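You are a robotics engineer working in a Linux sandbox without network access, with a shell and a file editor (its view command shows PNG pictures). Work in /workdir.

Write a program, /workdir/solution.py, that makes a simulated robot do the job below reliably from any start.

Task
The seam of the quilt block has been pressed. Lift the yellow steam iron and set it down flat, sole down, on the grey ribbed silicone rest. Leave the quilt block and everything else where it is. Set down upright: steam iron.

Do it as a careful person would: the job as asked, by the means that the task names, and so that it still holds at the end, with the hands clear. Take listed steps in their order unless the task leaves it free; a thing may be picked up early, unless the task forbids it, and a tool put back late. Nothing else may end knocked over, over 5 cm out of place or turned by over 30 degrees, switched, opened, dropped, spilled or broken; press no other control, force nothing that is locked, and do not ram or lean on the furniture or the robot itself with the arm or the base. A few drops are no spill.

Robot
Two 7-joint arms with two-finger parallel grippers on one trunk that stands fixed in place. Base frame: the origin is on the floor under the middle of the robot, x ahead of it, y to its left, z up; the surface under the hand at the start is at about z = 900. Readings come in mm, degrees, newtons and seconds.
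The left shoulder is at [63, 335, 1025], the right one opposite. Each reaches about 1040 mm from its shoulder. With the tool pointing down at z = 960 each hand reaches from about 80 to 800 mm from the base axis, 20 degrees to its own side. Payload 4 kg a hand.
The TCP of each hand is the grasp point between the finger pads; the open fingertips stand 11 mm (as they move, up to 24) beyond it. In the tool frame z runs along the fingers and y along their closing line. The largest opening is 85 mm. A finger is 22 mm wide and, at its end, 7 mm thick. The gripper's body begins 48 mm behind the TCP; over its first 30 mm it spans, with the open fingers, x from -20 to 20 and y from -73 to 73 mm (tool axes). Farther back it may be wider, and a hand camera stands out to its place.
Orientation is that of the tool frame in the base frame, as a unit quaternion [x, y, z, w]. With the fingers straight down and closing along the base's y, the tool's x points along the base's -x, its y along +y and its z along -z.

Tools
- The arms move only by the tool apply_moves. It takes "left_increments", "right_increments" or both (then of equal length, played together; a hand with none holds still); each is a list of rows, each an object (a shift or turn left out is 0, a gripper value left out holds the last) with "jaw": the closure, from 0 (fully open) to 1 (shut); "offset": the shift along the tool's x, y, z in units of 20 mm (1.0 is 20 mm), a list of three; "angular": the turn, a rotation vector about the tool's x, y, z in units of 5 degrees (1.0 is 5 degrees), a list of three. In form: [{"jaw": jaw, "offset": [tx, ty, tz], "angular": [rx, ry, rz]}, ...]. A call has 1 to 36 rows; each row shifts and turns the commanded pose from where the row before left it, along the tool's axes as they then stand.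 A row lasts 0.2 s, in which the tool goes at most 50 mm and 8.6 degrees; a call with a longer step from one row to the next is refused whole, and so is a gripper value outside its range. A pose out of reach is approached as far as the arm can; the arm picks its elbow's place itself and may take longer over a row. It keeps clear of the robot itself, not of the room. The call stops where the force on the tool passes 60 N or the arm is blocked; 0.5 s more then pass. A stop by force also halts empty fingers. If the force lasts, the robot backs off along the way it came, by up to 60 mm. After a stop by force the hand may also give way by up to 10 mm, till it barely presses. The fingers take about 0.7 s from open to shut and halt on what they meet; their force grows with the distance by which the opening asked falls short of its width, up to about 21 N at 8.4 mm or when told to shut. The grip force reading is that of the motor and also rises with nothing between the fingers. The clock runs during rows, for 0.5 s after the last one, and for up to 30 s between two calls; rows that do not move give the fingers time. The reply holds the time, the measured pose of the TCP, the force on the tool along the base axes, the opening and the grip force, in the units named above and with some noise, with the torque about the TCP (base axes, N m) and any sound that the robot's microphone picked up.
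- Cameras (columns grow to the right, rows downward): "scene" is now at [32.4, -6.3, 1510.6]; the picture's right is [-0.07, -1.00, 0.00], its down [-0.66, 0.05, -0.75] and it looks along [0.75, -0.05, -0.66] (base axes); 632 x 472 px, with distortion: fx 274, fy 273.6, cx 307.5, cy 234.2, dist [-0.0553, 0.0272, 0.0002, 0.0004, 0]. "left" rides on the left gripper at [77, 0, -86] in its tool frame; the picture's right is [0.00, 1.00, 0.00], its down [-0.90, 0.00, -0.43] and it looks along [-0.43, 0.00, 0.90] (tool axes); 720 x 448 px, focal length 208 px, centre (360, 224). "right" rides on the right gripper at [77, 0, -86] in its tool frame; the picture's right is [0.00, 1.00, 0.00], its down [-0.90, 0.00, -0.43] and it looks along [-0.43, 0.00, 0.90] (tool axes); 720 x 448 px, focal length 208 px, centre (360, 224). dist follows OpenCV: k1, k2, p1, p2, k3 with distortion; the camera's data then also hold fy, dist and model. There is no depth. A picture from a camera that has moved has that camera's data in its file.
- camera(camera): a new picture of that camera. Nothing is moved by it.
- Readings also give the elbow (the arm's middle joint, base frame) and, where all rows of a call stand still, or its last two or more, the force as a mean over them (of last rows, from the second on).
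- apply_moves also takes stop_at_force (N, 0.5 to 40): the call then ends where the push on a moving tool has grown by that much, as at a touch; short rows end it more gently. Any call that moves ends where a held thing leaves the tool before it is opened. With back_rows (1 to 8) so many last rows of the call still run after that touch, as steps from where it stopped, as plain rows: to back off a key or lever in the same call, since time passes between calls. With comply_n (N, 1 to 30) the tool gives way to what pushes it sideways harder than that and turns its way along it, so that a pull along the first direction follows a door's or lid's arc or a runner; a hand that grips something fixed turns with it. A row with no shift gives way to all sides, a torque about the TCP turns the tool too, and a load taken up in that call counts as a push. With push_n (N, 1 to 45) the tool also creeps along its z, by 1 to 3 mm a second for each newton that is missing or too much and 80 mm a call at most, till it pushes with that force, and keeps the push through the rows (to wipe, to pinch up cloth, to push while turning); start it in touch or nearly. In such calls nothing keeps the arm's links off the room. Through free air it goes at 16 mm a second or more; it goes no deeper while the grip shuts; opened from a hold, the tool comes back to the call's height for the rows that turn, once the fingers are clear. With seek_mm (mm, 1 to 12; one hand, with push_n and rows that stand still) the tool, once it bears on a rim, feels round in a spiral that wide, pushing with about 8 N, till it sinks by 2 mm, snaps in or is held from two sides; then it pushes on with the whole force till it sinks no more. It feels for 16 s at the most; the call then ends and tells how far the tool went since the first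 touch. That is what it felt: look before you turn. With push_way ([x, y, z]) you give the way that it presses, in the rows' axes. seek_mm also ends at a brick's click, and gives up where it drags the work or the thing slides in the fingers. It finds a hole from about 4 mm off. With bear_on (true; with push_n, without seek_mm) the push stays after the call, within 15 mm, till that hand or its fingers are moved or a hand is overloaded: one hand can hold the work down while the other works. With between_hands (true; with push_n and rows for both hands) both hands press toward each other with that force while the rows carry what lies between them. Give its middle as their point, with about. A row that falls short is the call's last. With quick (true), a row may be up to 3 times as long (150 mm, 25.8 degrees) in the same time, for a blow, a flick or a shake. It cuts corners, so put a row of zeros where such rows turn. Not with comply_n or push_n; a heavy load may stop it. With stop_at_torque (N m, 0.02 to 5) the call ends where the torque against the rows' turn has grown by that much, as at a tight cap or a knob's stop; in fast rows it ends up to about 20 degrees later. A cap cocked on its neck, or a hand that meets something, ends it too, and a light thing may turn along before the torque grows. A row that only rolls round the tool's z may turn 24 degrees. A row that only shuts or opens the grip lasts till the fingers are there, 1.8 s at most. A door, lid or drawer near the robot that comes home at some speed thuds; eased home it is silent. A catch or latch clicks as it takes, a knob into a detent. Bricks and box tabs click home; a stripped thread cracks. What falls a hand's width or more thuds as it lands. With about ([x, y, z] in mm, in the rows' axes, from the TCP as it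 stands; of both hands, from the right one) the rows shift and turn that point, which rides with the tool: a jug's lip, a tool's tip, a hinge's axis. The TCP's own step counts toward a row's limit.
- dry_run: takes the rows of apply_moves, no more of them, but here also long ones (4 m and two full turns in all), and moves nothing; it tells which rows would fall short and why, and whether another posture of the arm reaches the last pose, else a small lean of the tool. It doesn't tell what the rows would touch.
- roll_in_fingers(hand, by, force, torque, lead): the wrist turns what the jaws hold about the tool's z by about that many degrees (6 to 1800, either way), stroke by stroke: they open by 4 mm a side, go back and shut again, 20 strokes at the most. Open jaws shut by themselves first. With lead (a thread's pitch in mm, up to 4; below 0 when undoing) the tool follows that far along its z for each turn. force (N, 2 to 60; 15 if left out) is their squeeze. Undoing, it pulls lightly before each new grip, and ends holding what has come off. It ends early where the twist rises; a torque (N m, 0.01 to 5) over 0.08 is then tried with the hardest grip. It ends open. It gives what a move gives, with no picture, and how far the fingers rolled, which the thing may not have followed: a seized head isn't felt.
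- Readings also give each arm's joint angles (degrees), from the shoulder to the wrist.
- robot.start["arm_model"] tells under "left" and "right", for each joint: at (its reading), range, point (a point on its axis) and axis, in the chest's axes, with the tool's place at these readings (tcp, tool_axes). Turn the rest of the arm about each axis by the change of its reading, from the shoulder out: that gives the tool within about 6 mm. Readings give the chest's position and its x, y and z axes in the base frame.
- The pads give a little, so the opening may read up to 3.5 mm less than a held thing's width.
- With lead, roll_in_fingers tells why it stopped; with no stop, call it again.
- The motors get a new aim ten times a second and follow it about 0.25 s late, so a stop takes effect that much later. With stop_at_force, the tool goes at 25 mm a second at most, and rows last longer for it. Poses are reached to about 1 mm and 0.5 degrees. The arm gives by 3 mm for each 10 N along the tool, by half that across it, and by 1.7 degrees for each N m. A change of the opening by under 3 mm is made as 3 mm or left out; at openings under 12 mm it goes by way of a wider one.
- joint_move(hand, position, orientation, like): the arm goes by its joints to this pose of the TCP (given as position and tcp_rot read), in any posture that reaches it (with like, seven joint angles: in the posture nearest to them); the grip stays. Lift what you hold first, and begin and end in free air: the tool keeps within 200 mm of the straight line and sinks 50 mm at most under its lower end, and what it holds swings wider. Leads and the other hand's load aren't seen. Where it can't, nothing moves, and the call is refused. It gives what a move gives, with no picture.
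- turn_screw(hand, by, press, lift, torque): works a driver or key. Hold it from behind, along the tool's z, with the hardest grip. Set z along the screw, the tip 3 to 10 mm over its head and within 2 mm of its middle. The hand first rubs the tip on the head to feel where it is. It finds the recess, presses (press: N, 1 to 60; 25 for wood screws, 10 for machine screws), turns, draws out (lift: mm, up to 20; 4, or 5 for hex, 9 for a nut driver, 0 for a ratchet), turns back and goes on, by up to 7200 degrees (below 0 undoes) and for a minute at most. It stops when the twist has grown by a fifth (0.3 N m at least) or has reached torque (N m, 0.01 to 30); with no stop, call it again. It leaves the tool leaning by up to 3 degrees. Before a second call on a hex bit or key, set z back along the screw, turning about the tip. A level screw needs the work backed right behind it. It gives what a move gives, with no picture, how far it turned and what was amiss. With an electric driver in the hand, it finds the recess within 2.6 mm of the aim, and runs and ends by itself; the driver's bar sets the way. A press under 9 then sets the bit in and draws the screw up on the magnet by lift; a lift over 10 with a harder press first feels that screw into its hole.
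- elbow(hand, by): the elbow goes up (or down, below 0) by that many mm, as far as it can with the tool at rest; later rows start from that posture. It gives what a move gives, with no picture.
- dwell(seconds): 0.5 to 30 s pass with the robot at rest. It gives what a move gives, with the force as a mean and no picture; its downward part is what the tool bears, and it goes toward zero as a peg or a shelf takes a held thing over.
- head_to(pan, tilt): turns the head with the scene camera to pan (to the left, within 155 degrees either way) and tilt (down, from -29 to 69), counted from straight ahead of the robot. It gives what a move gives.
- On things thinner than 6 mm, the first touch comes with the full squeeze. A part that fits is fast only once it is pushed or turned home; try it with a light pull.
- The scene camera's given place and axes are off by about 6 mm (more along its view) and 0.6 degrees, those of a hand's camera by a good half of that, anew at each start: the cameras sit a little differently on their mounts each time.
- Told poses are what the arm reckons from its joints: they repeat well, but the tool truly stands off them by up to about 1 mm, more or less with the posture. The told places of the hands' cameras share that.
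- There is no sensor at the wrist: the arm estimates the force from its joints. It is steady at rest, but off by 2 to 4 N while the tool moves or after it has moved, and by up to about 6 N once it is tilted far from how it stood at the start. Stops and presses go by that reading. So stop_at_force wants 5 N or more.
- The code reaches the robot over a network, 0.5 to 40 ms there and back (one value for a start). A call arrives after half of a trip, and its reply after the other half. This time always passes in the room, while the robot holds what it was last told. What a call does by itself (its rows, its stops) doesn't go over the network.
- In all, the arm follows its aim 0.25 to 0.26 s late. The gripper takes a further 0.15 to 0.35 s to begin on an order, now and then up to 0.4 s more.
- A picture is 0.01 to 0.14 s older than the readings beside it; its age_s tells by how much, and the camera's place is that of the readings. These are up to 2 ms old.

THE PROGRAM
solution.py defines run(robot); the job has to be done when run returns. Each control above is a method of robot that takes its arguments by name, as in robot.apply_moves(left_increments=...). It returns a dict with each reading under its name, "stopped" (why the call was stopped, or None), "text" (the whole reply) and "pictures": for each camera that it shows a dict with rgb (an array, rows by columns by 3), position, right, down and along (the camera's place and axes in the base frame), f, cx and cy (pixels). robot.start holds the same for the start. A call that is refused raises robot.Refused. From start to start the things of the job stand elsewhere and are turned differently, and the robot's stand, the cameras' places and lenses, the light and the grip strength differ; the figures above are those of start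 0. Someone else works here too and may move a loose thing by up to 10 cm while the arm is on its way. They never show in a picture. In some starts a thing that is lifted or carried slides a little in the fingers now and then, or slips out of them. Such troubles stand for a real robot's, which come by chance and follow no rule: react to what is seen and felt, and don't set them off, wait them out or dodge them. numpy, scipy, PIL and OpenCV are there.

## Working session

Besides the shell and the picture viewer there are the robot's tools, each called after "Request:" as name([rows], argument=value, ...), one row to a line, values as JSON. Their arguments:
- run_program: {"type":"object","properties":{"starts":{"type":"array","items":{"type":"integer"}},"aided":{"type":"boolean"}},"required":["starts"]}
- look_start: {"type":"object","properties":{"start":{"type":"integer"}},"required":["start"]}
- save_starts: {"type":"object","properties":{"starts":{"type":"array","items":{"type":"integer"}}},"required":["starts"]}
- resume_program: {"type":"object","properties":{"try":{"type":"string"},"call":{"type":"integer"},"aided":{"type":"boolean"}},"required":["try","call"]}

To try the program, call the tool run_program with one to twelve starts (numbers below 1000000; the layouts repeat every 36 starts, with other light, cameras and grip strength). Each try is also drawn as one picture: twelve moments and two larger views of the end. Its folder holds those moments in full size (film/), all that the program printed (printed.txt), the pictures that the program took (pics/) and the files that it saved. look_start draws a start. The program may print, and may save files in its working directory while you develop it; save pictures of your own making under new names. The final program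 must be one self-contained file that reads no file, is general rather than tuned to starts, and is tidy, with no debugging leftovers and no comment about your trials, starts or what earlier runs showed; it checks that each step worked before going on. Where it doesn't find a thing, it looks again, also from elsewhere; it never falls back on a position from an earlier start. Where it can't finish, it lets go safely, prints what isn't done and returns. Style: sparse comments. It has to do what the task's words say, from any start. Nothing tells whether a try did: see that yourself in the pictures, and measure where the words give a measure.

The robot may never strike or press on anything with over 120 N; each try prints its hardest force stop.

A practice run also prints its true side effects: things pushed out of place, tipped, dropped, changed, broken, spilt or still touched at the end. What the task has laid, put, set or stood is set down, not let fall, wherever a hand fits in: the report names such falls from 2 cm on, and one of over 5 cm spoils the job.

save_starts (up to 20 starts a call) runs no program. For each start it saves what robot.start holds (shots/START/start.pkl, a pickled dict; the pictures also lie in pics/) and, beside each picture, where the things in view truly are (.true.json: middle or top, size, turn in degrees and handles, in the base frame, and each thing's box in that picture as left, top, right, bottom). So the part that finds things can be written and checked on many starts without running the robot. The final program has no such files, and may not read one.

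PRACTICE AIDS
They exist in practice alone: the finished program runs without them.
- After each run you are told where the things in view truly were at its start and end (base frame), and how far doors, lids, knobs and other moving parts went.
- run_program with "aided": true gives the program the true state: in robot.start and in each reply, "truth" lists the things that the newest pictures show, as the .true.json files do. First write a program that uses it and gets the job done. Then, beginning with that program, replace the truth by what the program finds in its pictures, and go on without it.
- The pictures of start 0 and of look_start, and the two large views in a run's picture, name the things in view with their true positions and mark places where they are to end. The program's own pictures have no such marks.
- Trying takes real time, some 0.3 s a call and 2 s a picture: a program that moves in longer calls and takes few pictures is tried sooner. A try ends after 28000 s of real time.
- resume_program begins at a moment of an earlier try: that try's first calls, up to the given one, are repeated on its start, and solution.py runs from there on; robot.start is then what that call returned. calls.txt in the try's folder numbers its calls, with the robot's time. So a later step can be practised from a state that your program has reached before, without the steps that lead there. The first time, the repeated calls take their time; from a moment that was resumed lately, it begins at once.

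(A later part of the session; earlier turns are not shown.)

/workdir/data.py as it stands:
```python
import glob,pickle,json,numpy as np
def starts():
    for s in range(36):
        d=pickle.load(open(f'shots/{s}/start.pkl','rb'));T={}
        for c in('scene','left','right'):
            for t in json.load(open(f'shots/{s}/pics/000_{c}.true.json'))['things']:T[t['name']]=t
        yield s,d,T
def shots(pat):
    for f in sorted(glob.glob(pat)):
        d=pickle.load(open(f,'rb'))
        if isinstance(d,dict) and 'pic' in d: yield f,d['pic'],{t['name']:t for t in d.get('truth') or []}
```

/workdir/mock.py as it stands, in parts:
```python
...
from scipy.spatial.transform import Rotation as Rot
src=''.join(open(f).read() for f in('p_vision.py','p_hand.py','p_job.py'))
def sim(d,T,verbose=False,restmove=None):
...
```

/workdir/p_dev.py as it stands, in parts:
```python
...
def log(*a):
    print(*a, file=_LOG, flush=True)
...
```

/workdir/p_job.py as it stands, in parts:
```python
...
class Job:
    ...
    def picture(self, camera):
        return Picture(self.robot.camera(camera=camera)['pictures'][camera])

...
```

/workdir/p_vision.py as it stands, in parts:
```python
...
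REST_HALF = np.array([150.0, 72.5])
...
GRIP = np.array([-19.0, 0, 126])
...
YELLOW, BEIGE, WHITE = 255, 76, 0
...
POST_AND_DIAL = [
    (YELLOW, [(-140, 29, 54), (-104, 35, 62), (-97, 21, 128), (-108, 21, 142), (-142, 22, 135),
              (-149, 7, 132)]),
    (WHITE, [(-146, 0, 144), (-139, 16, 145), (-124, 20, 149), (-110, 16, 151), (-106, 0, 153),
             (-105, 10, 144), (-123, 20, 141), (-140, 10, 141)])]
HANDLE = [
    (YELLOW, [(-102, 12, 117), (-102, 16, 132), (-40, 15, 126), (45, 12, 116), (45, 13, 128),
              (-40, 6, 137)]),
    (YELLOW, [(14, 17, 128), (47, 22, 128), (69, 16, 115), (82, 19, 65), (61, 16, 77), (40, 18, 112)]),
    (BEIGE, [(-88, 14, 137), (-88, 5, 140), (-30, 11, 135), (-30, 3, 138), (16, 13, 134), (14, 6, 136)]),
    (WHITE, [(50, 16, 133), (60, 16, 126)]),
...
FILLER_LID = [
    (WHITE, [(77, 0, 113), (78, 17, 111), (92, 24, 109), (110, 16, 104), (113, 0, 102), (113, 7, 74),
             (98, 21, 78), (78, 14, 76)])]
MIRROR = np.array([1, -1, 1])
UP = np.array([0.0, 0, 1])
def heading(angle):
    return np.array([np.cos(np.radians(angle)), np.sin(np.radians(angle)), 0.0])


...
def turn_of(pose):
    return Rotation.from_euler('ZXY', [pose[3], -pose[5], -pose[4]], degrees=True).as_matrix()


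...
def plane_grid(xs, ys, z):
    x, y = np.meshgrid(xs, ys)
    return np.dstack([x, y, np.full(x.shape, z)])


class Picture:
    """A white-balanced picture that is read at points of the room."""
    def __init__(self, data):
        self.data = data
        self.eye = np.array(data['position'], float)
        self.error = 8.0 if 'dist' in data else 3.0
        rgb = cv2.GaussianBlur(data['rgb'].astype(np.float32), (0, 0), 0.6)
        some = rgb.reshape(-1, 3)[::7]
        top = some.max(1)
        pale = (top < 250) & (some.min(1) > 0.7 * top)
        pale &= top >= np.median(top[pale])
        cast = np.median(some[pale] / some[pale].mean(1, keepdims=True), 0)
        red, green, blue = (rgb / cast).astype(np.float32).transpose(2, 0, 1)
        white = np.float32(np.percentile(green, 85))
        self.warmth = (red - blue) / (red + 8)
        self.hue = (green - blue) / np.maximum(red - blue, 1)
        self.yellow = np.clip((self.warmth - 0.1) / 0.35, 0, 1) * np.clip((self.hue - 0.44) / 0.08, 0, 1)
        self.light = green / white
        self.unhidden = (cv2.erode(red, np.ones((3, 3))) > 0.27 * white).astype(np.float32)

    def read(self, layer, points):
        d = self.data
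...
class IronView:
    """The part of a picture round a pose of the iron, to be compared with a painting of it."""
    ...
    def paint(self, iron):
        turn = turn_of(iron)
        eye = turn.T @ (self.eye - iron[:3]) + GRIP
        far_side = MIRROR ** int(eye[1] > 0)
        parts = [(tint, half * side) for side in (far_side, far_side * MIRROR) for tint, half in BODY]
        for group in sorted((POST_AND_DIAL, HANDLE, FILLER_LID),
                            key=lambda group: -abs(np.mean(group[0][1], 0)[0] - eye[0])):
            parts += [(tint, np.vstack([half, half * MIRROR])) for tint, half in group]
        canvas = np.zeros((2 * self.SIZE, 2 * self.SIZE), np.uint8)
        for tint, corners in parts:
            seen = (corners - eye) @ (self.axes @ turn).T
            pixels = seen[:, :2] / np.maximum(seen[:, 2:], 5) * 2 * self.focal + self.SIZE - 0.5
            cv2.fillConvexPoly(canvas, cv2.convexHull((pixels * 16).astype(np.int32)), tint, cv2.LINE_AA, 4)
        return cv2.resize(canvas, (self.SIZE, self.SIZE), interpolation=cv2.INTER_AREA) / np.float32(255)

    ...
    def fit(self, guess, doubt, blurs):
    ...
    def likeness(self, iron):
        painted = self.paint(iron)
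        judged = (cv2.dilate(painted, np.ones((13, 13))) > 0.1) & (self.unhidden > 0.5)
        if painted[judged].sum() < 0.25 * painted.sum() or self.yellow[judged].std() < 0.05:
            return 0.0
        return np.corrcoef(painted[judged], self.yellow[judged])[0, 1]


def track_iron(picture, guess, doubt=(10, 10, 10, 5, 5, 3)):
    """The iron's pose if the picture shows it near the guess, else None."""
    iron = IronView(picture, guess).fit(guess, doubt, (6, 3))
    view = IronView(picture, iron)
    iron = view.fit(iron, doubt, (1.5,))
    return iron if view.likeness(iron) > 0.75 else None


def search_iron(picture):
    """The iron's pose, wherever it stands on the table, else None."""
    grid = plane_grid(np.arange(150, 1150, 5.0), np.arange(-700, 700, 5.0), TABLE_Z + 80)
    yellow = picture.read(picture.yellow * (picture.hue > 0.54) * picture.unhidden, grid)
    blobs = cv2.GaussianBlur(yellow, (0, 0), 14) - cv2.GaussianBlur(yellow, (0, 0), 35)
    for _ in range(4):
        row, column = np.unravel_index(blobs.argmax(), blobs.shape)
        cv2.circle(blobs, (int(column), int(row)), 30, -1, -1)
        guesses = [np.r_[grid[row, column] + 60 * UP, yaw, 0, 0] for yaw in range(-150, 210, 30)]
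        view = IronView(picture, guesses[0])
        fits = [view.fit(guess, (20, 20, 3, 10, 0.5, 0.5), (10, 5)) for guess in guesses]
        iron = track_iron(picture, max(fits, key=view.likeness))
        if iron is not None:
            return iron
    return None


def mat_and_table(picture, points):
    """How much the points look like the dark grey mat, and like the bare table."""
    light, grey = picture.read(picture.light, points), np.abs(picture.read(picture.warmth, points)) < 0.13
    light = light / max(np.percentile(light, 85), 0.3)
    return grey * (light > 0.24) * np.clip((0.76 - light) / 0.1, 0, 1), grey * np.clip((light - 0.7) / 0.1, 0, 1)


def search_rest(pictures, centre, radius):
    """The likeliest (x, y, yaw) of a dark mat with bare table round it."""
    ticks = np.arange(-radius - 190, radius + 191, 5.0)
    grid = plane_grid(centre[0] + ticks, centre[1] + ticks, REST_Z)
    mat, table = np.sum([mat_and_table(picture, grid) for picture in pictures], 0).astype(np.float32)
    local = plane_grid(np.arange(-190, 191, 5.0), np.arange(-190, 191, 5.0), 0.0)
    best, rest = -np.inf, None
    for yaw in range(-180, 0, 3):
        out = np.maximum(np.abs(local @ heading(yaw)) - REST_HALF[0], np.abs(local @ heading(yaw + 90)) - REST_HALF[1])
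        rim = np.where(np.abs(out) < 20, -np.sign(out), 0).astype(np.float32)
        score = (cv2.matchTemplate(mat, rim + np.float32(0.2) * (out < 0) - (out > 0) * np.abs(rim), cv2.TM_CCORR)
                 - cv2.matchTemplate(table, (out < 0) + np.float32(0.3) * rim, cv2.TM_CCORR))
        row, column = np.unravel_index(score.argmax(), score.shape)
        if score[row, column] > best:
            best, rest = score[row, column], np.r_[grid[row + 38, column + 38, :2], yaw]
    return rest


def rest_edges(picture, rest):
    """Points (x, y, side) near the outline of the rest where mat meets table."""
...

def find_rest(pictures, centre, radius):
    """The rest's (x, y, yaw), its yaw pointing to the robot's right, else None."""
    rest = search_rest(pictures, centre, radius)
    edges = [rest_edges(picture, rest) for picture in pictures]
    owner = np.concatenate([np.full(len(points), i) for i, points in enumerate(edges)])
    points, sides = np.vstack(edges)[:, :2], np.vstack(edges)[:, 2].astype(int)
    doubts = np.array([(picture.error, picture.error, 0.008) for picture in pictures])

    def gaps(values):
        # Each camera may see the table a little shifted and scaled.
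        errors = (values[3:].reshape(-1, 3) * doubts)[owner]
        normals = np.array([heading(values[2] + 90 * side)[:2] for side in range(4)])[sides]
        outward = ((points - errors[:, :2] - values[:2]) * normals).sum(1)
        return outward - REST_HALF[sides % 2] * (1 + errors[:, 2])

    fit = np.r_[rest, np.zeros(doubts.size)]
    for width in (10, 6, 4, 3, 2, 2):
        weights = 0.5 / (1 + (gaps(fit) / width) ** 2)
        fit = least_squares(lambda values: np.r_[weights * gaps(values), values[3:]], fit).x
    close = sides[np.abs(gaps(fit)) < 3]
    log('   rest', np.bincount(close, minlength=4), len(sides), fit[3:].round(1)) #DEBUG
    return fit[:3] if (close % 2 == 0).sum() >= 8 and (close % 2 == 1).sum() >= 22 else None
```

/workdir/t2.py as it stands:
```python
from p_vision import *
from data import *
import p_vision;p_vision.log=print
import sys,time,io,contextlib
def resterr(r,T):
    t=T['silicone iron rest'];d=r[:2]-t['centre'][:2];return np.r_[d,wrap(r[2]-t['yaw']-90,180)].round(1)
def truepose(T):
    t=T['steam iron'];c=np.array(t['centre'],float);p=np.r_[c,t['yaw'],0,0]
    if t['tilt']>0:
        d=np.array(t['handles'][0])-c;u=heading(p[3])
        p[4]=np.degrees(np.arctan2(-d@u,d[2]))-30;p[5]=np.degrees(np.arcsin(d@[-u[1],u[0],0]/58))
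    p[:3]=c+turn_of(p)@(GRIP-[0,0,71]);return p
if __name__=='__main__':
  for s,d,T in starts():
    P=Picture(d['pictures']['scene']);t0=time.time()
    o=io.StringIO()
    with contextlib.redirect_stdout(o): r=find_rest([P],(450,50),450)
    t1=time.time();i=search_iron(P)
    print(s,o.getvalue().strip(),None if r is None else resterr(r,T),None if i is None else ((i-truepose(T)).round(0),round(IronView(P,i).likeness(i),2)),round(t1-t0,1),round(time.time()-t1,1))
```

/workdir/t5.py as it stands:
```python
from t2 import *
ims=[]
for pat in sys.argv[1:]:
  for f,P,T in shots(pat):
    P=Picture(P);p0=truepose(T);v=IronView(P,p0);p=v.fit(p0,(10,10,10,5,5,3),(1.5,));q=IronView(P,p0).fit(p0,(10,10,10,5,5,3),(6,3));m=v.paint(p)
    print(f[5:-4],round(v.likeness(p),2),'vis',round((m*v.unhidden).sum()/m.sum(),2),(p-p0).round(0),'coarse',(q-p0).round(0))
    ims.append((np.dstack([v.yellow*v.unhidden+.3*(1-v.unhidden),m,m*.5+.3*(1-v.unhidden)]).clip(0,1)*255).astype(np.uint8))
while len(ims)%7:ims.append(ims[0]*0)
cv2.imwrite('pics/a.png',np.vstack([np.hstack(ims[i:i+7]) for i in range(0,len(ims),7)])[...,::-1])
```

View /workdir/pics/a.png

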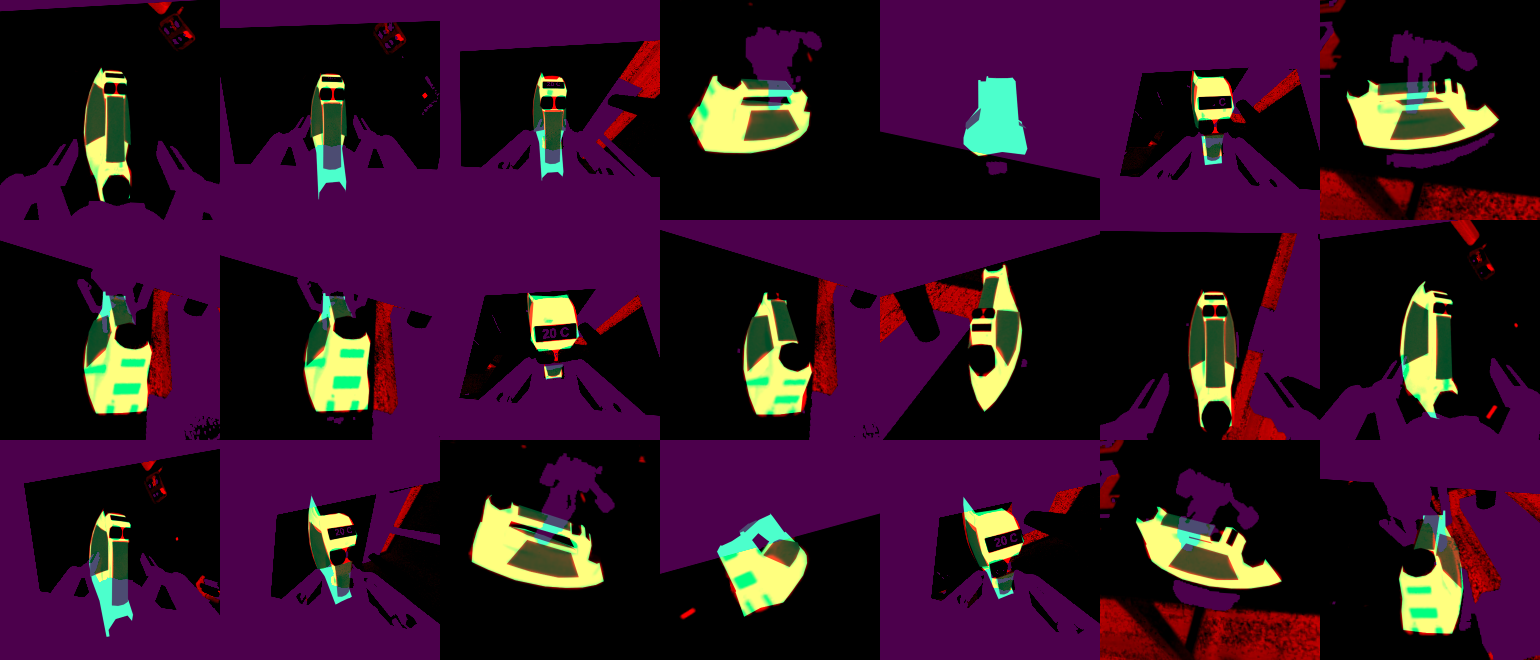

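```bash
cd /workdir && cat > t6.py <<'E'
from t2 import *
rows=[]
def one(n,D,T,ix):
    P=Picture(D);p0=truepose(T);v=IronView(P,p0)
    if v.likeness(p0)==0:return
    p=v.fit(p0,(3,3,3,1,1,1),(1.5,));m=cv2.erode(v.paint(p),np.ones((5,5)))>.95
    t=(np.arange(220)-109.5)/v.focal;pts=v.eye+100*plane_grid(t,t,1.)@v.axes
    H=cv2.GaussianBlur(P.hue*P.warmth.clip(0),(0,0),1.5)/(cv2.GaussianBlur(P.warmth.clip(0),(0,0),1.5)+1e-3)
    h,w,l=[P.read(x,pts) for x in(H,P.warmth,P.light)];k=m&(w>.25)&(v.unhidden>.9)
    g=plane_grid(np.arange(-900,900,8.),np.arange(-1200,1200,8.),0.);ray=g-P.eye;tt=P.eye+ray*((900-P.eye[2])/ray[...,2:])
    fh,fw,fl,fu=[P.read(x,g) for x in(H,P.warmth,P.light,P.unhidden)];fk=(fw>.25)&(tt[...,0]<ix-580)&(fu>.9)
    if k.sum()>100 and fk.sum()>100:rows.append((n,np.percentile(h[k],[5,50]),np.percentile(w[k],[5,50]),np.percentile(fh[fk],[50,95]),np.percentile(fw[fk],[50,95]),np.percentile(l[k],[5,50]),np.percentile(fl[fk],[50,95])))
for s,d,T in starts():
    for c in('scene','left','right'): one(f'{s}{c}',d['pictures'][c],T,T['steam iron']['centre'][0])
for pat,x in(('runs/016_start13/0[479]*.pkl',841),('runs/016_start13/2[01]*.pkl',841),('runs/016_start8/0[479]*.pkl',891),('runs/015*/0[579]*.pkl',891),('runs/015*/1[23]*.pkl',891)):
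  for f,P,T in shots(pat):one(f[5:-4],P,T,x)
print('name ironhue(5,50) ironwarm floorhue(50,95) floorwarm ironlight floorlight')
for r in rows[::3]+rows[-12:]:print(r[0],*[x.round(2) for x in r[1:]])
A=np.array([np.concatenate(r[1:]) for r in rows]);print(len(A));print(np.percentile(A,[0,10,50,90,100],0).round(2))
E
python t6.py
```

```text
name ironhue(5,50) ironwarm floorhue(50,95) floorwarm ironlight floorlight
0scene [0.57 0.6 ] [0.34 0.47] [0.52 0.55] [0.34 0.39] [0.52 0.64] [0.34 0.56]
1scene [0.56 0.59] [0.37 0.48] [0.52 0.55] [0.33 0.39] [0.53 0.61] [0.36 0.53]
2left [0.56 0.61] [0.44 0.47] [0.49 0.54] [0.34 0.37] [0.49 0.76] [0.44 0.51]
3left [0.56 0.6 ] [0.46 0.5 ] [0.51 0.55] [0.35 0.41] [0.5 0.7] [0.38 0.52]
4left [0.58 0.6 ] [0.45 0.49] [0.5  0.54] [0.34 0.38] [0.54 0.64] [0.43 0.56]
5left [0.56 0.59] [0.45 0.49] [0.51 0.54] [0.36 0.41] [0.57 0.67] [0.4  0.56]
6right [0.57 0.59] [0.33 0.47] [0.5  0.53] [0.33 0.37] [0.52 0.62] [0.42 0.51]
8scene [0.56 0.6 ] [0.41 0.48] [0.51 0.54] [0.33 0.38] [0.49 0.67] [0.36 0.53]
10scene [0.55 0.59] [0.33 0.48] [0.51 0.54] [0.32 0.37] [0.49 0.67] [0.39 0.59]
11left [0.57 0.6 ] [0.45 0.49] [0.51 0.54] [0.35 0.4 ] [0.57 0.69] [0.39 0.51]
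12right [0.55 0.58] [0.36 0.5 ] [0.5  0.52] [0.35 0.39] [0.54 0.61] [0.52 0.56]
14scene [0.57 0.6 ] [0.37 0.48] [0.51 0.54] [0.34 0.39] [0.48 0.62] [0.32 0.54]
15right [0.56 0.58] [0.38 0.48] [0.5  0.53] [0.36 0.41] [0.53 0.59] [0.42 0.55]
16right [0.55 0.57] [0.37 0.48] [0.5  0.53] [0.36 0.4 ] [0.55 0.6 ] [0.36 0.48]
18scene [0.56 0.58] [0.35 0.49] [0.52 0.55] [0.33 0.39] [0.46 0.61] [0.37 0.54]
19scene [0.57 0.59] [0.36 0.48] [0.53 0.56] [0.35 0.41] [0.51 0.64] [0.31 0.52]
21scene [0.57 0.58] [0.34 0.48] [0.53 0.57] [0.33 0.39] [0.48 0.66] [0.35 0.54]
22right [0.54 0.56] [0.33 0.49] [0.5  0.53] [0.36 0.41] [0.49 0.6 ] [0.38 0.5 ]
24scene [0.57 0.6 ] [0.36 0.49] [0.52 0.55] [0.34 0.38] [0.54 0.67] [0.41 0.6 ]
25scene [0.56 0.6 ] [0.39 0.46] [0.5  0.54] [0.32 0.37] [0.53 0.69] [0.36 0.57]
27scene [0.57 0.6 ] [0.42 0.48] [0.52 0.55] [0.33 0.39] [0.51 0.67] [0.34 0.56]
28right [0.56 0.57] [0.37 0.48] [0.51 0.54] [0.35 0.41] [0.52 0.58] [0.38 0.52]
30scene [0.56 0.58] [0.38 0.48] [0.51 0.54] [0.33 0.39] [0.48 0.62] [0.35 0.54]
31right [0.57 0.59] [0.35 0.49] [0.52 0.54] [0.35 0.4 ] [0.51 0.62] [0.43 0.54]
33scene [0.56 0.59] [0.41 0.48] [0.52 0.56] [0.32 0.38] [0.47 0.65] [0.34 0.51]
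34right [0.56 0.57] [0.35 0.49] [0.51 0.55] [0.36 0.41] [0.51 0.58] [0.35 0.54]
016_start13/09_left [0.56 0.58] [0.33 0.47] [0.51 0.54] [0.32 0.37] [0.5  0.65] [0.49 0.57]
016_start8/09_left [0.55 0.59] [0.35 0.48] [0.5  0.54] [0.36 0.39] [0.4  0.59] [0.42 0.55]
015_start0/09_v_right [0.56 0.64] [0.37 0.52] [0.54 0.56] [0.32 0.37] [0.48 0.74] [0.52 0.57]
34scene [0.56 0.57] [0.35 0.48] [0.52 0.54] [0.34 0.39] [0.49 0.6 ] [0.33 0.52]
34right [0.56 0.57] [0.35 0.49] [0.51 0.55] [0.36 0.41] [0.51 0.58] [0.35 0.54]
35scene [0.57 0.6 ] [0.34 0.48] [0.51 0.55] [0.33 0.38] [0.58 0.72] [0.39 0.57]
016_start13/07_right [0.57 0.62] [0.45 0.57] [0.58 0.6 ] [0.56 0.6 ] [0.47 0.71] [0.59 0.63]
016_start13/09_left [0.56 0.58] [0.33 0.47] [0.51 0.54] [0.32 0.37] [0.5  0.65] [0.49 0.57]
016_start13/21_left [0.57 0.62] [0.37 0.47] [0.52 0.55] [0.35 0.38] [0.57 0.81] [0.47 0.56]
016_start8/07_right [0.58 0.62] [0.44 0.61] [0.6  0.62] [0.62 0.64] [0.39 0.63] [0.55 0.62]
016_start8/09_left [0.55 0.59] [0.35 0.48] [0.5  0.54] [0.36 0.39] [0.4  0.59] [0.42 0.55]
015_start0/05_v_right [0.56 0.58] [0.32 0.46] [0.52 0.56] [0.31 0.36] [0.4  0.52] [0.5 0.6]
015_start0/07_v_right [0.55 0.58] [0.39 0.5 ] [0.52 0.55] [0.34 0.39] [0.41 0.52] [0.46 0.54]
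015_start0/09_v_right [0.56 0.64] [0.37 0.52] [0.54 0.56] [0.32 0.37] [0.48 0.74] [0.52 0.57]
015_start0/12_v_left [0.57 0.61] [0.3  0.42] [0.52 0.54] [0.34 0.38] [0.5  0.65] [0.47 0.53]
86
[[0.54 0.56 0.3  0.42 0.48 0.5  0.31 0.35 0.39 0.52 0.31 0.48]
 [0.55 0.57 0.33 0.47 0.5  0.53 0.32 0.37 0.46 0.58 0.33 0.5 ]
 [0.56 0.58 0.36 0.48 0.51 0.54 0.34 0.39 0.5  0.63 0.38 0.54]
 [0.57 0.6  0.45 0.5  0.52 0.55 0.36 0.41 0.55 0.69 0.47 0.57]
 [0.59 0.64 0.46 0.61 0.6  0.62 0.62 0.64 0.58 0.81 0.59 0.63]]
```

```bash
cd /workdir && cp p_vision.py p_vision_v1.py && python - <<'E'
s=open('p_vision.py').read()
s=s.replace("""        self.hue = (green - blue) / np.maximum(red - blue, 1)
        self.yellow = np.clip((self.warmth - 0.1) / 0.35, 0, 1) * np.clip((self.hue - 0.44) / 0.08, 0, 1)
""","""        hue = (green - blue) / np.maximum(red - blue, 1)
        warmth, ochre = (cv2.GaussianBlur(layer, (0, 0), 1.2) for layer in (self.warmth, self.warmth * hue))
        wood = ((warmth > 0.25) & (warmth < 0.44) & (ochre < 0.555 * warmth)).astype(np.uint8)
        wood = cv2.dilate(cv2.medianBlur(wood, 5), np.ones((3, 3)))
        self.yellow = np.clip((self.warmth - 0.1) / 0.35, 0, 1) * np.clip((hue - 0.44) / 0.08, 0, 1) * (1 - wood)
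""")
s=s.replace("picture.yellow * (picture.hue > 0.54) * picture.unhidden","picture.yellow * picture.unhidden")
s=s.replace("""MIRROR = np""","""HEEL_LABELS = [(WHITE, [(-148, 18, 40), (-148, 18, 52)]), (WHITE, [(-148, 14, 78), (-148, 14, 90)])]
MIRROR = np""")
s=s.replace("""        for group in sorted((POST_AND_DIAL, HANDLE, FILLER_LID),""","""        for group in sorted((POST_AND_DIAL + HEEL_LABELS * int(eye[0] < -170), HANDLE, FILLER_LID),""")
open('p_vision.py','w').write(s)
E
python t5.py 'runs/016_start13/0[2-9]*.pkl' 'runs/016_start13/1[2-3]*.pkl' 'runs/016_start13/19*.pkl' 'runs/016_start13/2[01]*.pkl' 'runs/016_start8/0[2-9]*.pkl' | cut -c9-
```

```text
t13/02_right 0.9 vis 1.0 [-1. -1. -5. -0.  1.  0.] coarse [-1. -1. -5. -0.  1.  0.]
t13/03_right 0.81 vis 0.52 [-3. -2. -4. -1.  1.  0.] coarse [-3. -1. -5. -0.  0.  0.]
t13/04_right 0.7 vis 0.56 [-2.  5. -4. -2.  1.  1.] coarse [-1.  5. -8. -3.  3.  1.]
t13/05_scene 0.89 vis 0.95 [ 4.  1. -3. -0. -0.  0.] coarse [ 4.  1. -2.  0. -0.  0.]
t13/06_left 0.0 vis 0.01 [-3. -1. -1.  2.  0.  0.] coarse [-3. -1. -0.  2.  0.  0.]
t13/07_right 0.82 vis 0.89 [-3.  7.  1. -0. -1.  0.] coarse [-2.  8. -1. -1. -0.  1.]
t13/08_scene 0.89 vis 0.95 [ 3.  4.  1. -0. -0. -0.] coarse [ 3.  4.  2. -0. -0. -0.]
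t13/09_left 0.72 vis 0.95 [-8.  6.  7. -0.  2.  1.] coarse [-9.  6.  4. -1.  1.  2.]
t13/12_left 0.72 vis 0.95 [-9.  8.  9. -1.  3.  1.] coarse [-10.   6.   4.  -2.   2.   2.]
t13/13_right 0.83 vis 0.98 [-3.  7. -1. -1.  1. -1.] coarse [-4.  7.  0. -1. -0. -1.]
t13/19_left 0.74 vis 1.0 [-7. -1. -3. -0.  1.  0.] coarse [-7.  0. -2. -0.  1.  1.]
t13/20_right 0.92 vis 1.0 [ 2.  4. -1. -1. -1.  0.] coarse [ 3.  2.  1. -1. -1.  0.]
t13/21_left 0.86 vis 1.0 [-7.  3.  3. -0. -2.  1.] coarse [-6.  3.  4.  0. -2.  1.]
t8/02_right 0.89 vis 0.98 [ 4. -1. -8. -0.  0.  1.] coarse [ 3. -1. -8.  1.  1.  2.]
t8/03_right 0.87 vis 0.48 [ 3. -1. -5. -0. -1.  1.] coarse [ 2.  0. -6. -0. -0.  2.]
t8/04_right 0.87 vis 0.78 [-3.  7. -7. -0.  0.  1.] coarse [-2.  7. -7. -0.  0.  2.]
t8/05_scene 0.9 vis 0.96 [ 6. -1.  4. -0. -0. -0.] coarse [ 5. -1.  4. -0. -0. -1.]
t8/06_left 0.78 vis 0.77 [ 6. -7. -3. -0.  1.  0.] coarse [ 6. -7. -2.  0.  1. -0.]
t8/07_right 0.86 vis 0.88 [-3.  9. -6. -0.  0.  1.] coarse [-5.  9. -5.  1. -0.  2.]
t8/08_scene 0.91 vis 0.91 [ 6.  1. -2. -0.  0.  0.] coarse [ 4.  1. -1. -1.  1. -0.]
t8/09_left 0.76 vis 0.95 [-0.  5.  3. -1.  0. -1.] coarse [-2.  3. -3. -2. -1. -1.]
```

View /workdir/pics/a.png

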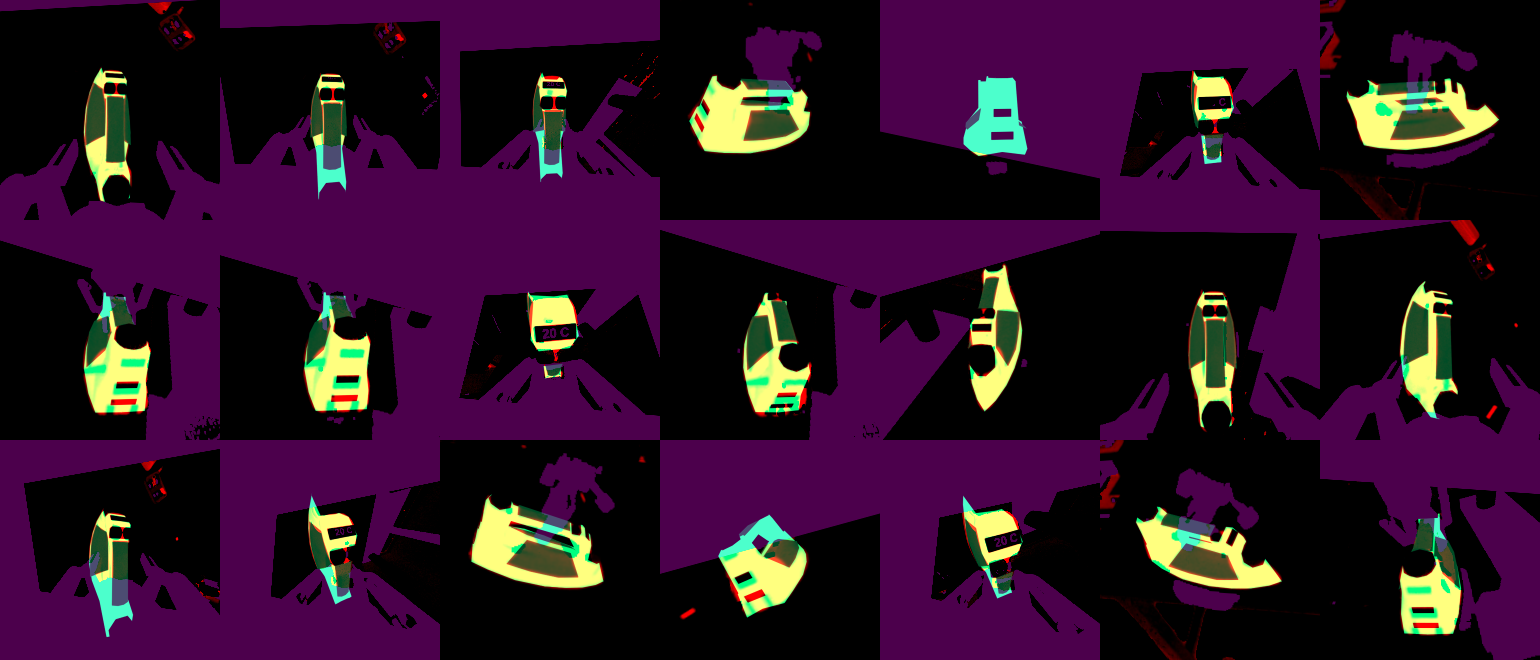

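```bash
cd /workdir && python - <<'E'
s=open('p_vision.py').read()
s=s.replace(" * (1 - wood)\n","\n").replace("""        self.unhidden = (cv2.erode(red, np.ones((3, 3))) > 0.27 * white).astype(np.float32)""","""        self.unhidden = ((cv2.erode(red, np.ones((3, 3))) > 0.27 * white) & (wood == 0)).astype(np.float32)""")
open('p_vision.py','w').write(s)
from t2 import *
ims=[]
for pat in('runs/016_start13/19*.pkl','runs/016_start8/09*.pkl','runs/016_start13/09*.pkl','runs/015*/12*.pkl'):
  for f,D,T in shots(pat):
    P=Picture(D);p0=truepose(T);p=IronView(P,p0).fit(p0,(10,10,10,5,5,3),(1.5,))
    v,z=np.meshgrid(np.arange(60,-60,-.4),np.arange(160,0,-.4));pts=p[:3]+(np.dstack([np.full(v.shape,-149),v,z])-GRIP)@turn_of(p).T
    im=P.read(D['rgb'],pts).copy()
    for zz in range(0,160,20): cv2.putText(im,str(zz),(0,int((160-zz)/.4)),0,.4,(255,0,0));cv2.line(im,(0,int((160-zz)/.4)),(40,int((160-zz)/.4)),(255,0,0))
    ims.append(im)
cv2.imwrite('pics/a.png',np.hstack(ims)[...,::-1])
E
```

```text
(no output)
```

View /workdir/pics/a.png

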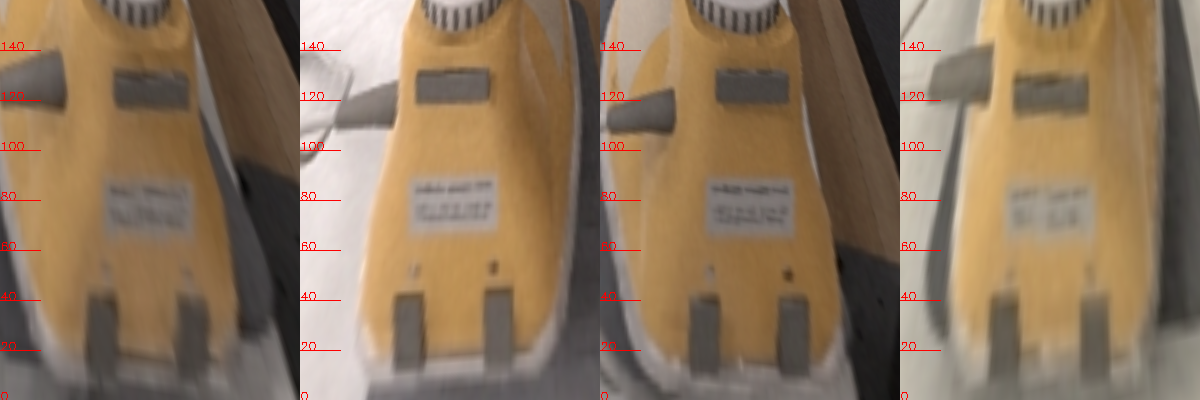

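```bash
cd /workdir && python - <<'E'
s=open('p_vision.py').read()
s=s.replace("[(WHITE, [(-148, 18, 40), (-148, 18, 52)]), (WHITE, [(-148, 14, 78), (-148, 14, 90)])]","[(WHITE, [(-149, 17, 66), (-149, 17, 88)]), (WHITE, [(-149, 15, 118), (-149, 15, 132)])]")
open('p_vision.py','w').write(s)
E
cat > t7.py <<'E'
from t2 import *
R=[]
for pat in sys.argv[1:]:
  for f,P,T in shots(pat):
    if 'steam iron' not in T: continue
    P=Picture(P);p0=truepose(T);v=IronView(P,p0)
    if v.likeness(p0)==0: continue
    g=p0+[4,-4,3,1,-2,1];q=IronView(P,g).fit(g,(10,10,10,5,5,3),(6,3));v=IronView(P,q);p=v.fit(q,(10,10,10,5,5,3),(1.5,))
    d=p-p0;d[:3]=turn_of(p0).T@d[:3];dist=np.linalg.norm(P.eye-p0[:3])
    print(f[5:-4],int(dist),round(v.likeness(p),2),d.round(0))
E
python t7.py 'runs/016_start13/0[2-9]*.pkl' 'runs/016_start13/1[2-3]*.pkl' 'runs/016_start13/19*.pkl' 'runs/016_start13/2[01]*.pkl' 'runs/016_start8/0[2-9]*.pkl' 'runs/015*/*.pkl' | cut -c9-
```

```text
t13/02_right 191 0.9 [-1. -0. -5. -0.  1.  0.]
t13/03_right 109 0.81 [-3.  1. -5. -1.  1.  0.]
t13/04_right 106 0.71 [ -4.  -1. -10.  -1.   3.   1.]
t13/05_scene 702 0.95 [ 1.  5. -3. -0. -0.  1.]
t13/07_right 100 0.86 [-7. -1.  2.  0. -3.  0.]
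t13/08_scene 622 0.96 [-3.  4.  1. -0. -1. -0.]
t13/09_left 332 0.85 [-9. -6.  5. -0.  1.  1.]
t13/12_left 340 0.85 [-9. -8.  3. -1.  1.  1.]
t13/13_right 99 0.85 [-8. -1. -1. -1.  0. -1.]
t13/19_left 349 0.88 [-8. -5.  5. -0.  0.  2.]
t13/20_right 386 0.93 [-2.  3.  0. -1. -1.  1.]
t13/21_left 200 0.86 [-5. -5.  4. -0. -1.  1.]
t8/02_right 196 0.89 [ 2. -4. -8. -0.  1.  1.]
t8/03_right 106 0.87 [ 1. -3. -6. -0. -1.  1.]
t8/04_right 97 0.88 [-6. -5. -7.  0.  0.  2.]
t8/05_scene 730 0.96 [-1.  6.  3. -0. -0. -0.]
t8/06_left 745 0.89 [-2.  4. -0.  1. -1.  0.]
t8/07_right 97 0.87 [-7. -7. -3.  1. -2.  2.]
t8/08_scene 614 0.95 [-2.  6. -3. -0.  0.  1.]
t8/09_left 315 0.93 [-7. -5.  6. -2.  1. -1.]
t0/01_s_scene 666 0.95 [ 1. -6.  2. -0.  0.  0.]
t0/02_v_right 180 0.89 [ 4.  0.  4.  0.  0. -0.]
t0/03_v_right 179 0.86 [ 2. -0.  1.  0. -2.  1.]
t0/04_v_right 198 0.91 [ 3. -1.  3.  0.  0. -0.]
t0/05_v_right 267 0.88 [ 2.  0. -2.  0.  0. -0.]
t0/06_v_right 279 0.94 [ 1. -2.  4.  1. -0.  0.]
t0/07_v_right 246 0.93 [ 1. -0.  1.  0.  0.  0.]
t0/08_v_right 315 0.93 [ 1. -0.  2.  0.  0.  0.]
t0/09_v_right 297 0.87 [1. 0. 2. 0. 0. 1.]
t0/10_v_right 356 0.92 [ 3. -0.  3.  1.  1.  0.]
t0/11_s_scene 666 0.95 [ 1. -5.  1.  0.  0.  0.]
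t0/12_v_left 336 0.89 [ 2. -5.  3.  0.  1.  1.]
t0/13_v_left 272 0.87 [-2. -3.  4.  0.  1.  2.]
```

```bash
cd /workdir && cp p_job.py p_job_v1.py && python - <<'E'
s=open('p_vision.py').read()
s=s.replace("self.error = 8.0 if 'dist' in data else 3.0","self.error = (8.0, 8.0) if 'dist' in data else (4.0, 4.0)")
s=s.replace('''def track_iron(picture, guess, doubt=(10, 10, 10, 5, 5, 3)):
    """The iron's pose if the picture shows it near the guess, else None."""
''','''def track_iron(picture, guess, likeness=0.68):
    """The iron's pose if the picture shows it near the guess, else None."""
    doubt = (10, 10, 10, 5, 5, 3)
''').replace("view.likeness(iron) > 0.75","view.likeness(iron) > likeness").replace("max(fits, key=view.likeness))","max(fits, key=view.likeness), 0.8)")
s=s[:s.index("def find_rest(")]+'''def fit_rest(pictures, guess):
    """The rest's pose near the guess, and how many edge points bear it out on each side."""
    edges = [rest_edges(picture, guess) for picture in pictures]
    owner = np.concatenate([np.full(len(points), i) for i, points in enumerate(edges)])
    points, sides = np.vstack(edges)[:, :2], np.vstack(edges)[:, 2].astype(int)
    doubts = np.array([(*picture.error, 0.008) for picture in pictures])
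    sights = np.array([guess[:2] - picture.eye[:2] for picture in pictures])
    sights = (sights / np.linalg.norm(sights, axis=1, keepdims=True))[owner]

    def gaps(values):
        # Each camera may see the table a little shifted, along and across its sight, and scaled.
        errors = (values[3:].reshape(-1, 3) * doubts)[owner]
        shifts = errors[:, :1] * sights + errors[:, 1:2] * sights[:, ::-1] * [-1, 1]
        normals = np.array([heading(values[2] + 90 * side)[:2] for side in range(4)])[sides]
        outward = ((points - shifts - values[:2]) * normals).sum(1)
        return outward - REST_HALF[sides % 2] * (1 + errors[:, 2])

    fit = np.r_[guess, np.zeros(doubts.size)]
    for width in (10, 6, 4, 3, 2, 2):
        weights = 0.5 / (1 + (gaps(fit) / width) ** 2)
        fit = least_squares(lambda v: np.r_[weights * gaps(v), (v[:3] - guess) / 30, v[3:]], fit).x
    log('   fit', np.bincount(sides[np.abs(gaps(fit)) < 3], minlength=4), len(sides), fit[3:].round(1)) #DEBUG
    return fit[:3], np.bincount(sides[np.abs(gaps(fit)) < 3], minlength=4)


def track_rest(pictures, guess):
    """The rest's (x, y, yaw) if it still lies about where it did, else None."""
    rest, support = fit_rest(pictures, guess)
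    near = np.linalg.norm((rest - guess)[:2]) < 25 and abs(rest[2] - guess[2]) < 5
    return rest if near and support[::2].sum() >= 8 and support[1::2].sum() >= 24 else None


def find_rest(pictures, centre, radius):
    """The rest's (x, y, yaw), its yaw pointing to the robot's right, else None."""
    for picture in pictures:
        rest, support = fit_rest(pictures, search_rest(picture, centre, radius))
        if support[::2].sum() >= 10 and support[1::2].min() >= 10 and support.sum() >= 55:
            return rest
    return None
'''
s=s.replace("def search_rest(pictures, centre, radius)","def search_rest(picture, centre, radius)").replace("mat, table = np.sum([mat_and_table(picture, grid) for picture in pictures], 0).astype(np.float32)","mat, table = np.float32(mat_and_table(picture, grid))")
open('p_vision.py','w').write(s)
E
cat > t8.py <<'E'
# rest tracking on picture groups: t8.py run n1,n2 ...
from t2 import *
import glob
run=sys.argv[1]
for grp in sys.argv[2:]:
    Ps=[];
    for n in grp.split(','):
        (f,D,T),=shots(f'runs/{run}/{int(n):02d}_*.pkl');Ps.append(Picture(D))
    iron=truepose(T)+[0,0,0,0,0,0];t=T['silicone iron rest'];r0=np.r_[t['centre'][:2],(t['yaw']+90)%180-180]
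    for P in Ps:
        seen=track_iron(P,iron)
        if seen is not None:P.eye,P.error=P.eye+(iron-seen)[:3],(5.,1.5)
    for nm,r in(('track',track_rest(Ps,r0+[5,-5,1])),('find',find_rest(Ps,r0+[30,30,0],140))):print(grp,nm,None if r is None else resterr(r,T))
    p_vision.log=lambda *a:0
    print(' wrong guesses accepted:',[(d,resterr(r,T).tolist()) for d in([30,0,0],[-30,0,0],[0,30,0],[0,-30,0],[0,60,0],[0,-60,0],[0,0,15],[40,40,10],[-40,20,-10],[60,0,0],[-60,0,0],[0,100,0],[0,-100,0]) for r in[track_rest(Ps,r0+d)] if r is not None]);p_vision.log=print
E
python t8.py 016_start13 5,6 8,9 11,12 18,19,20; python t8.py 016_start8 5,6 8,9
```

```text
   fit [ 35  91  42 102] 292 [ 0.4 -0.6 -0.2 -1.4 -0.9 -1.5]
   fit [ 40  96  42 100] 288 [ 0.4 -0.6 -0.2 -1.4 -0.9 -1.5]
5,6 track [-3.9  2.7 -0.1]
5,6 find [-3.9  2.7 -0.1]
 wrong guesses accepted: [([-30, 0, 0], [-15.2, 1.3, -0.0]), ([0, 30, 0], [-5.8, 7.3, -0.2])]
   fit [29 58 11 54] 174 [-0.3 -0.4 -0.9 -1.5 -0.1 -2.6]
   fit [28 53 10 49] 162 [-0.1 -0.6 -0.9 -1.9 -0.2 -1.4]
8,9 track [-1.2  0.4 -0.1]
8,9 find [-2.6 -0.1  0.1]
 wrong guesses accepted: [([0, 30, 0], [-4.7, 11.3, 0.0])]
   fit [21 43 33 54] 178 [-0.6  0.  -0.8 -0.2  0.2 -0.6]
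   fit [21 38 34 49] 159 [-0.5  0.1 -0.8  0.   0.2  0.3]
11,12 track [ 1.   0.5 -0.1]
11,12 find [0.5 0.2 0.1]
 wrong guesses accepted: []
   fit [ 50 104   9  80] 266 [-0.3 -0.8 -0.1 -1.9 -1.3  0.4 -0.8 -1.1 -1.5]
   fit [47 34  5 50] 166 [-0.4 -0.7 -0.  -1.5 -0.9 -0.8 -0.8 -0.8 -1.4]
18,19,20 track [-2.5  0.1 -1. ]
18,19,20 find [-2.9 -0.1 -0.6]
 wrong guesses accepted: [([0, 30, 0], [-7.2, 17.5, -0.9])]
   fit [ 42 104  41  24] 212 [-1.3 -0.  -1.4 -0.7  0.3 -0.9]
   fit [ 35 103  42  24] 206 [-1.2 -0.  -1.3 -0.8  0.3 -0.9]
5,6 track [-2.7 -0.4  0.1]
5,6 find [-3.1 -0.5  0.1]
 wrong guesses accepted: [([-30, 0, 0], [-7.0, -2.3, 0.3])]
   fit [ 5 22 42 17] 98 [-1.   0.4  0.2  0.4  0.4  0.9]
   fit [ 0  1 15  8] 47 [ 0.4 -0.5 -0.3 -0.3 -0.5 -0.1]
   fit [ 4 22 42 16] 97 [-1.1  0.4  0.2  0.4  0.5  0.3]
8,9 track [ 0.6 -0.6  0.1]
8,9 find [ 1.  -0.2  0.1]
 wrong guesses accepted: []
```

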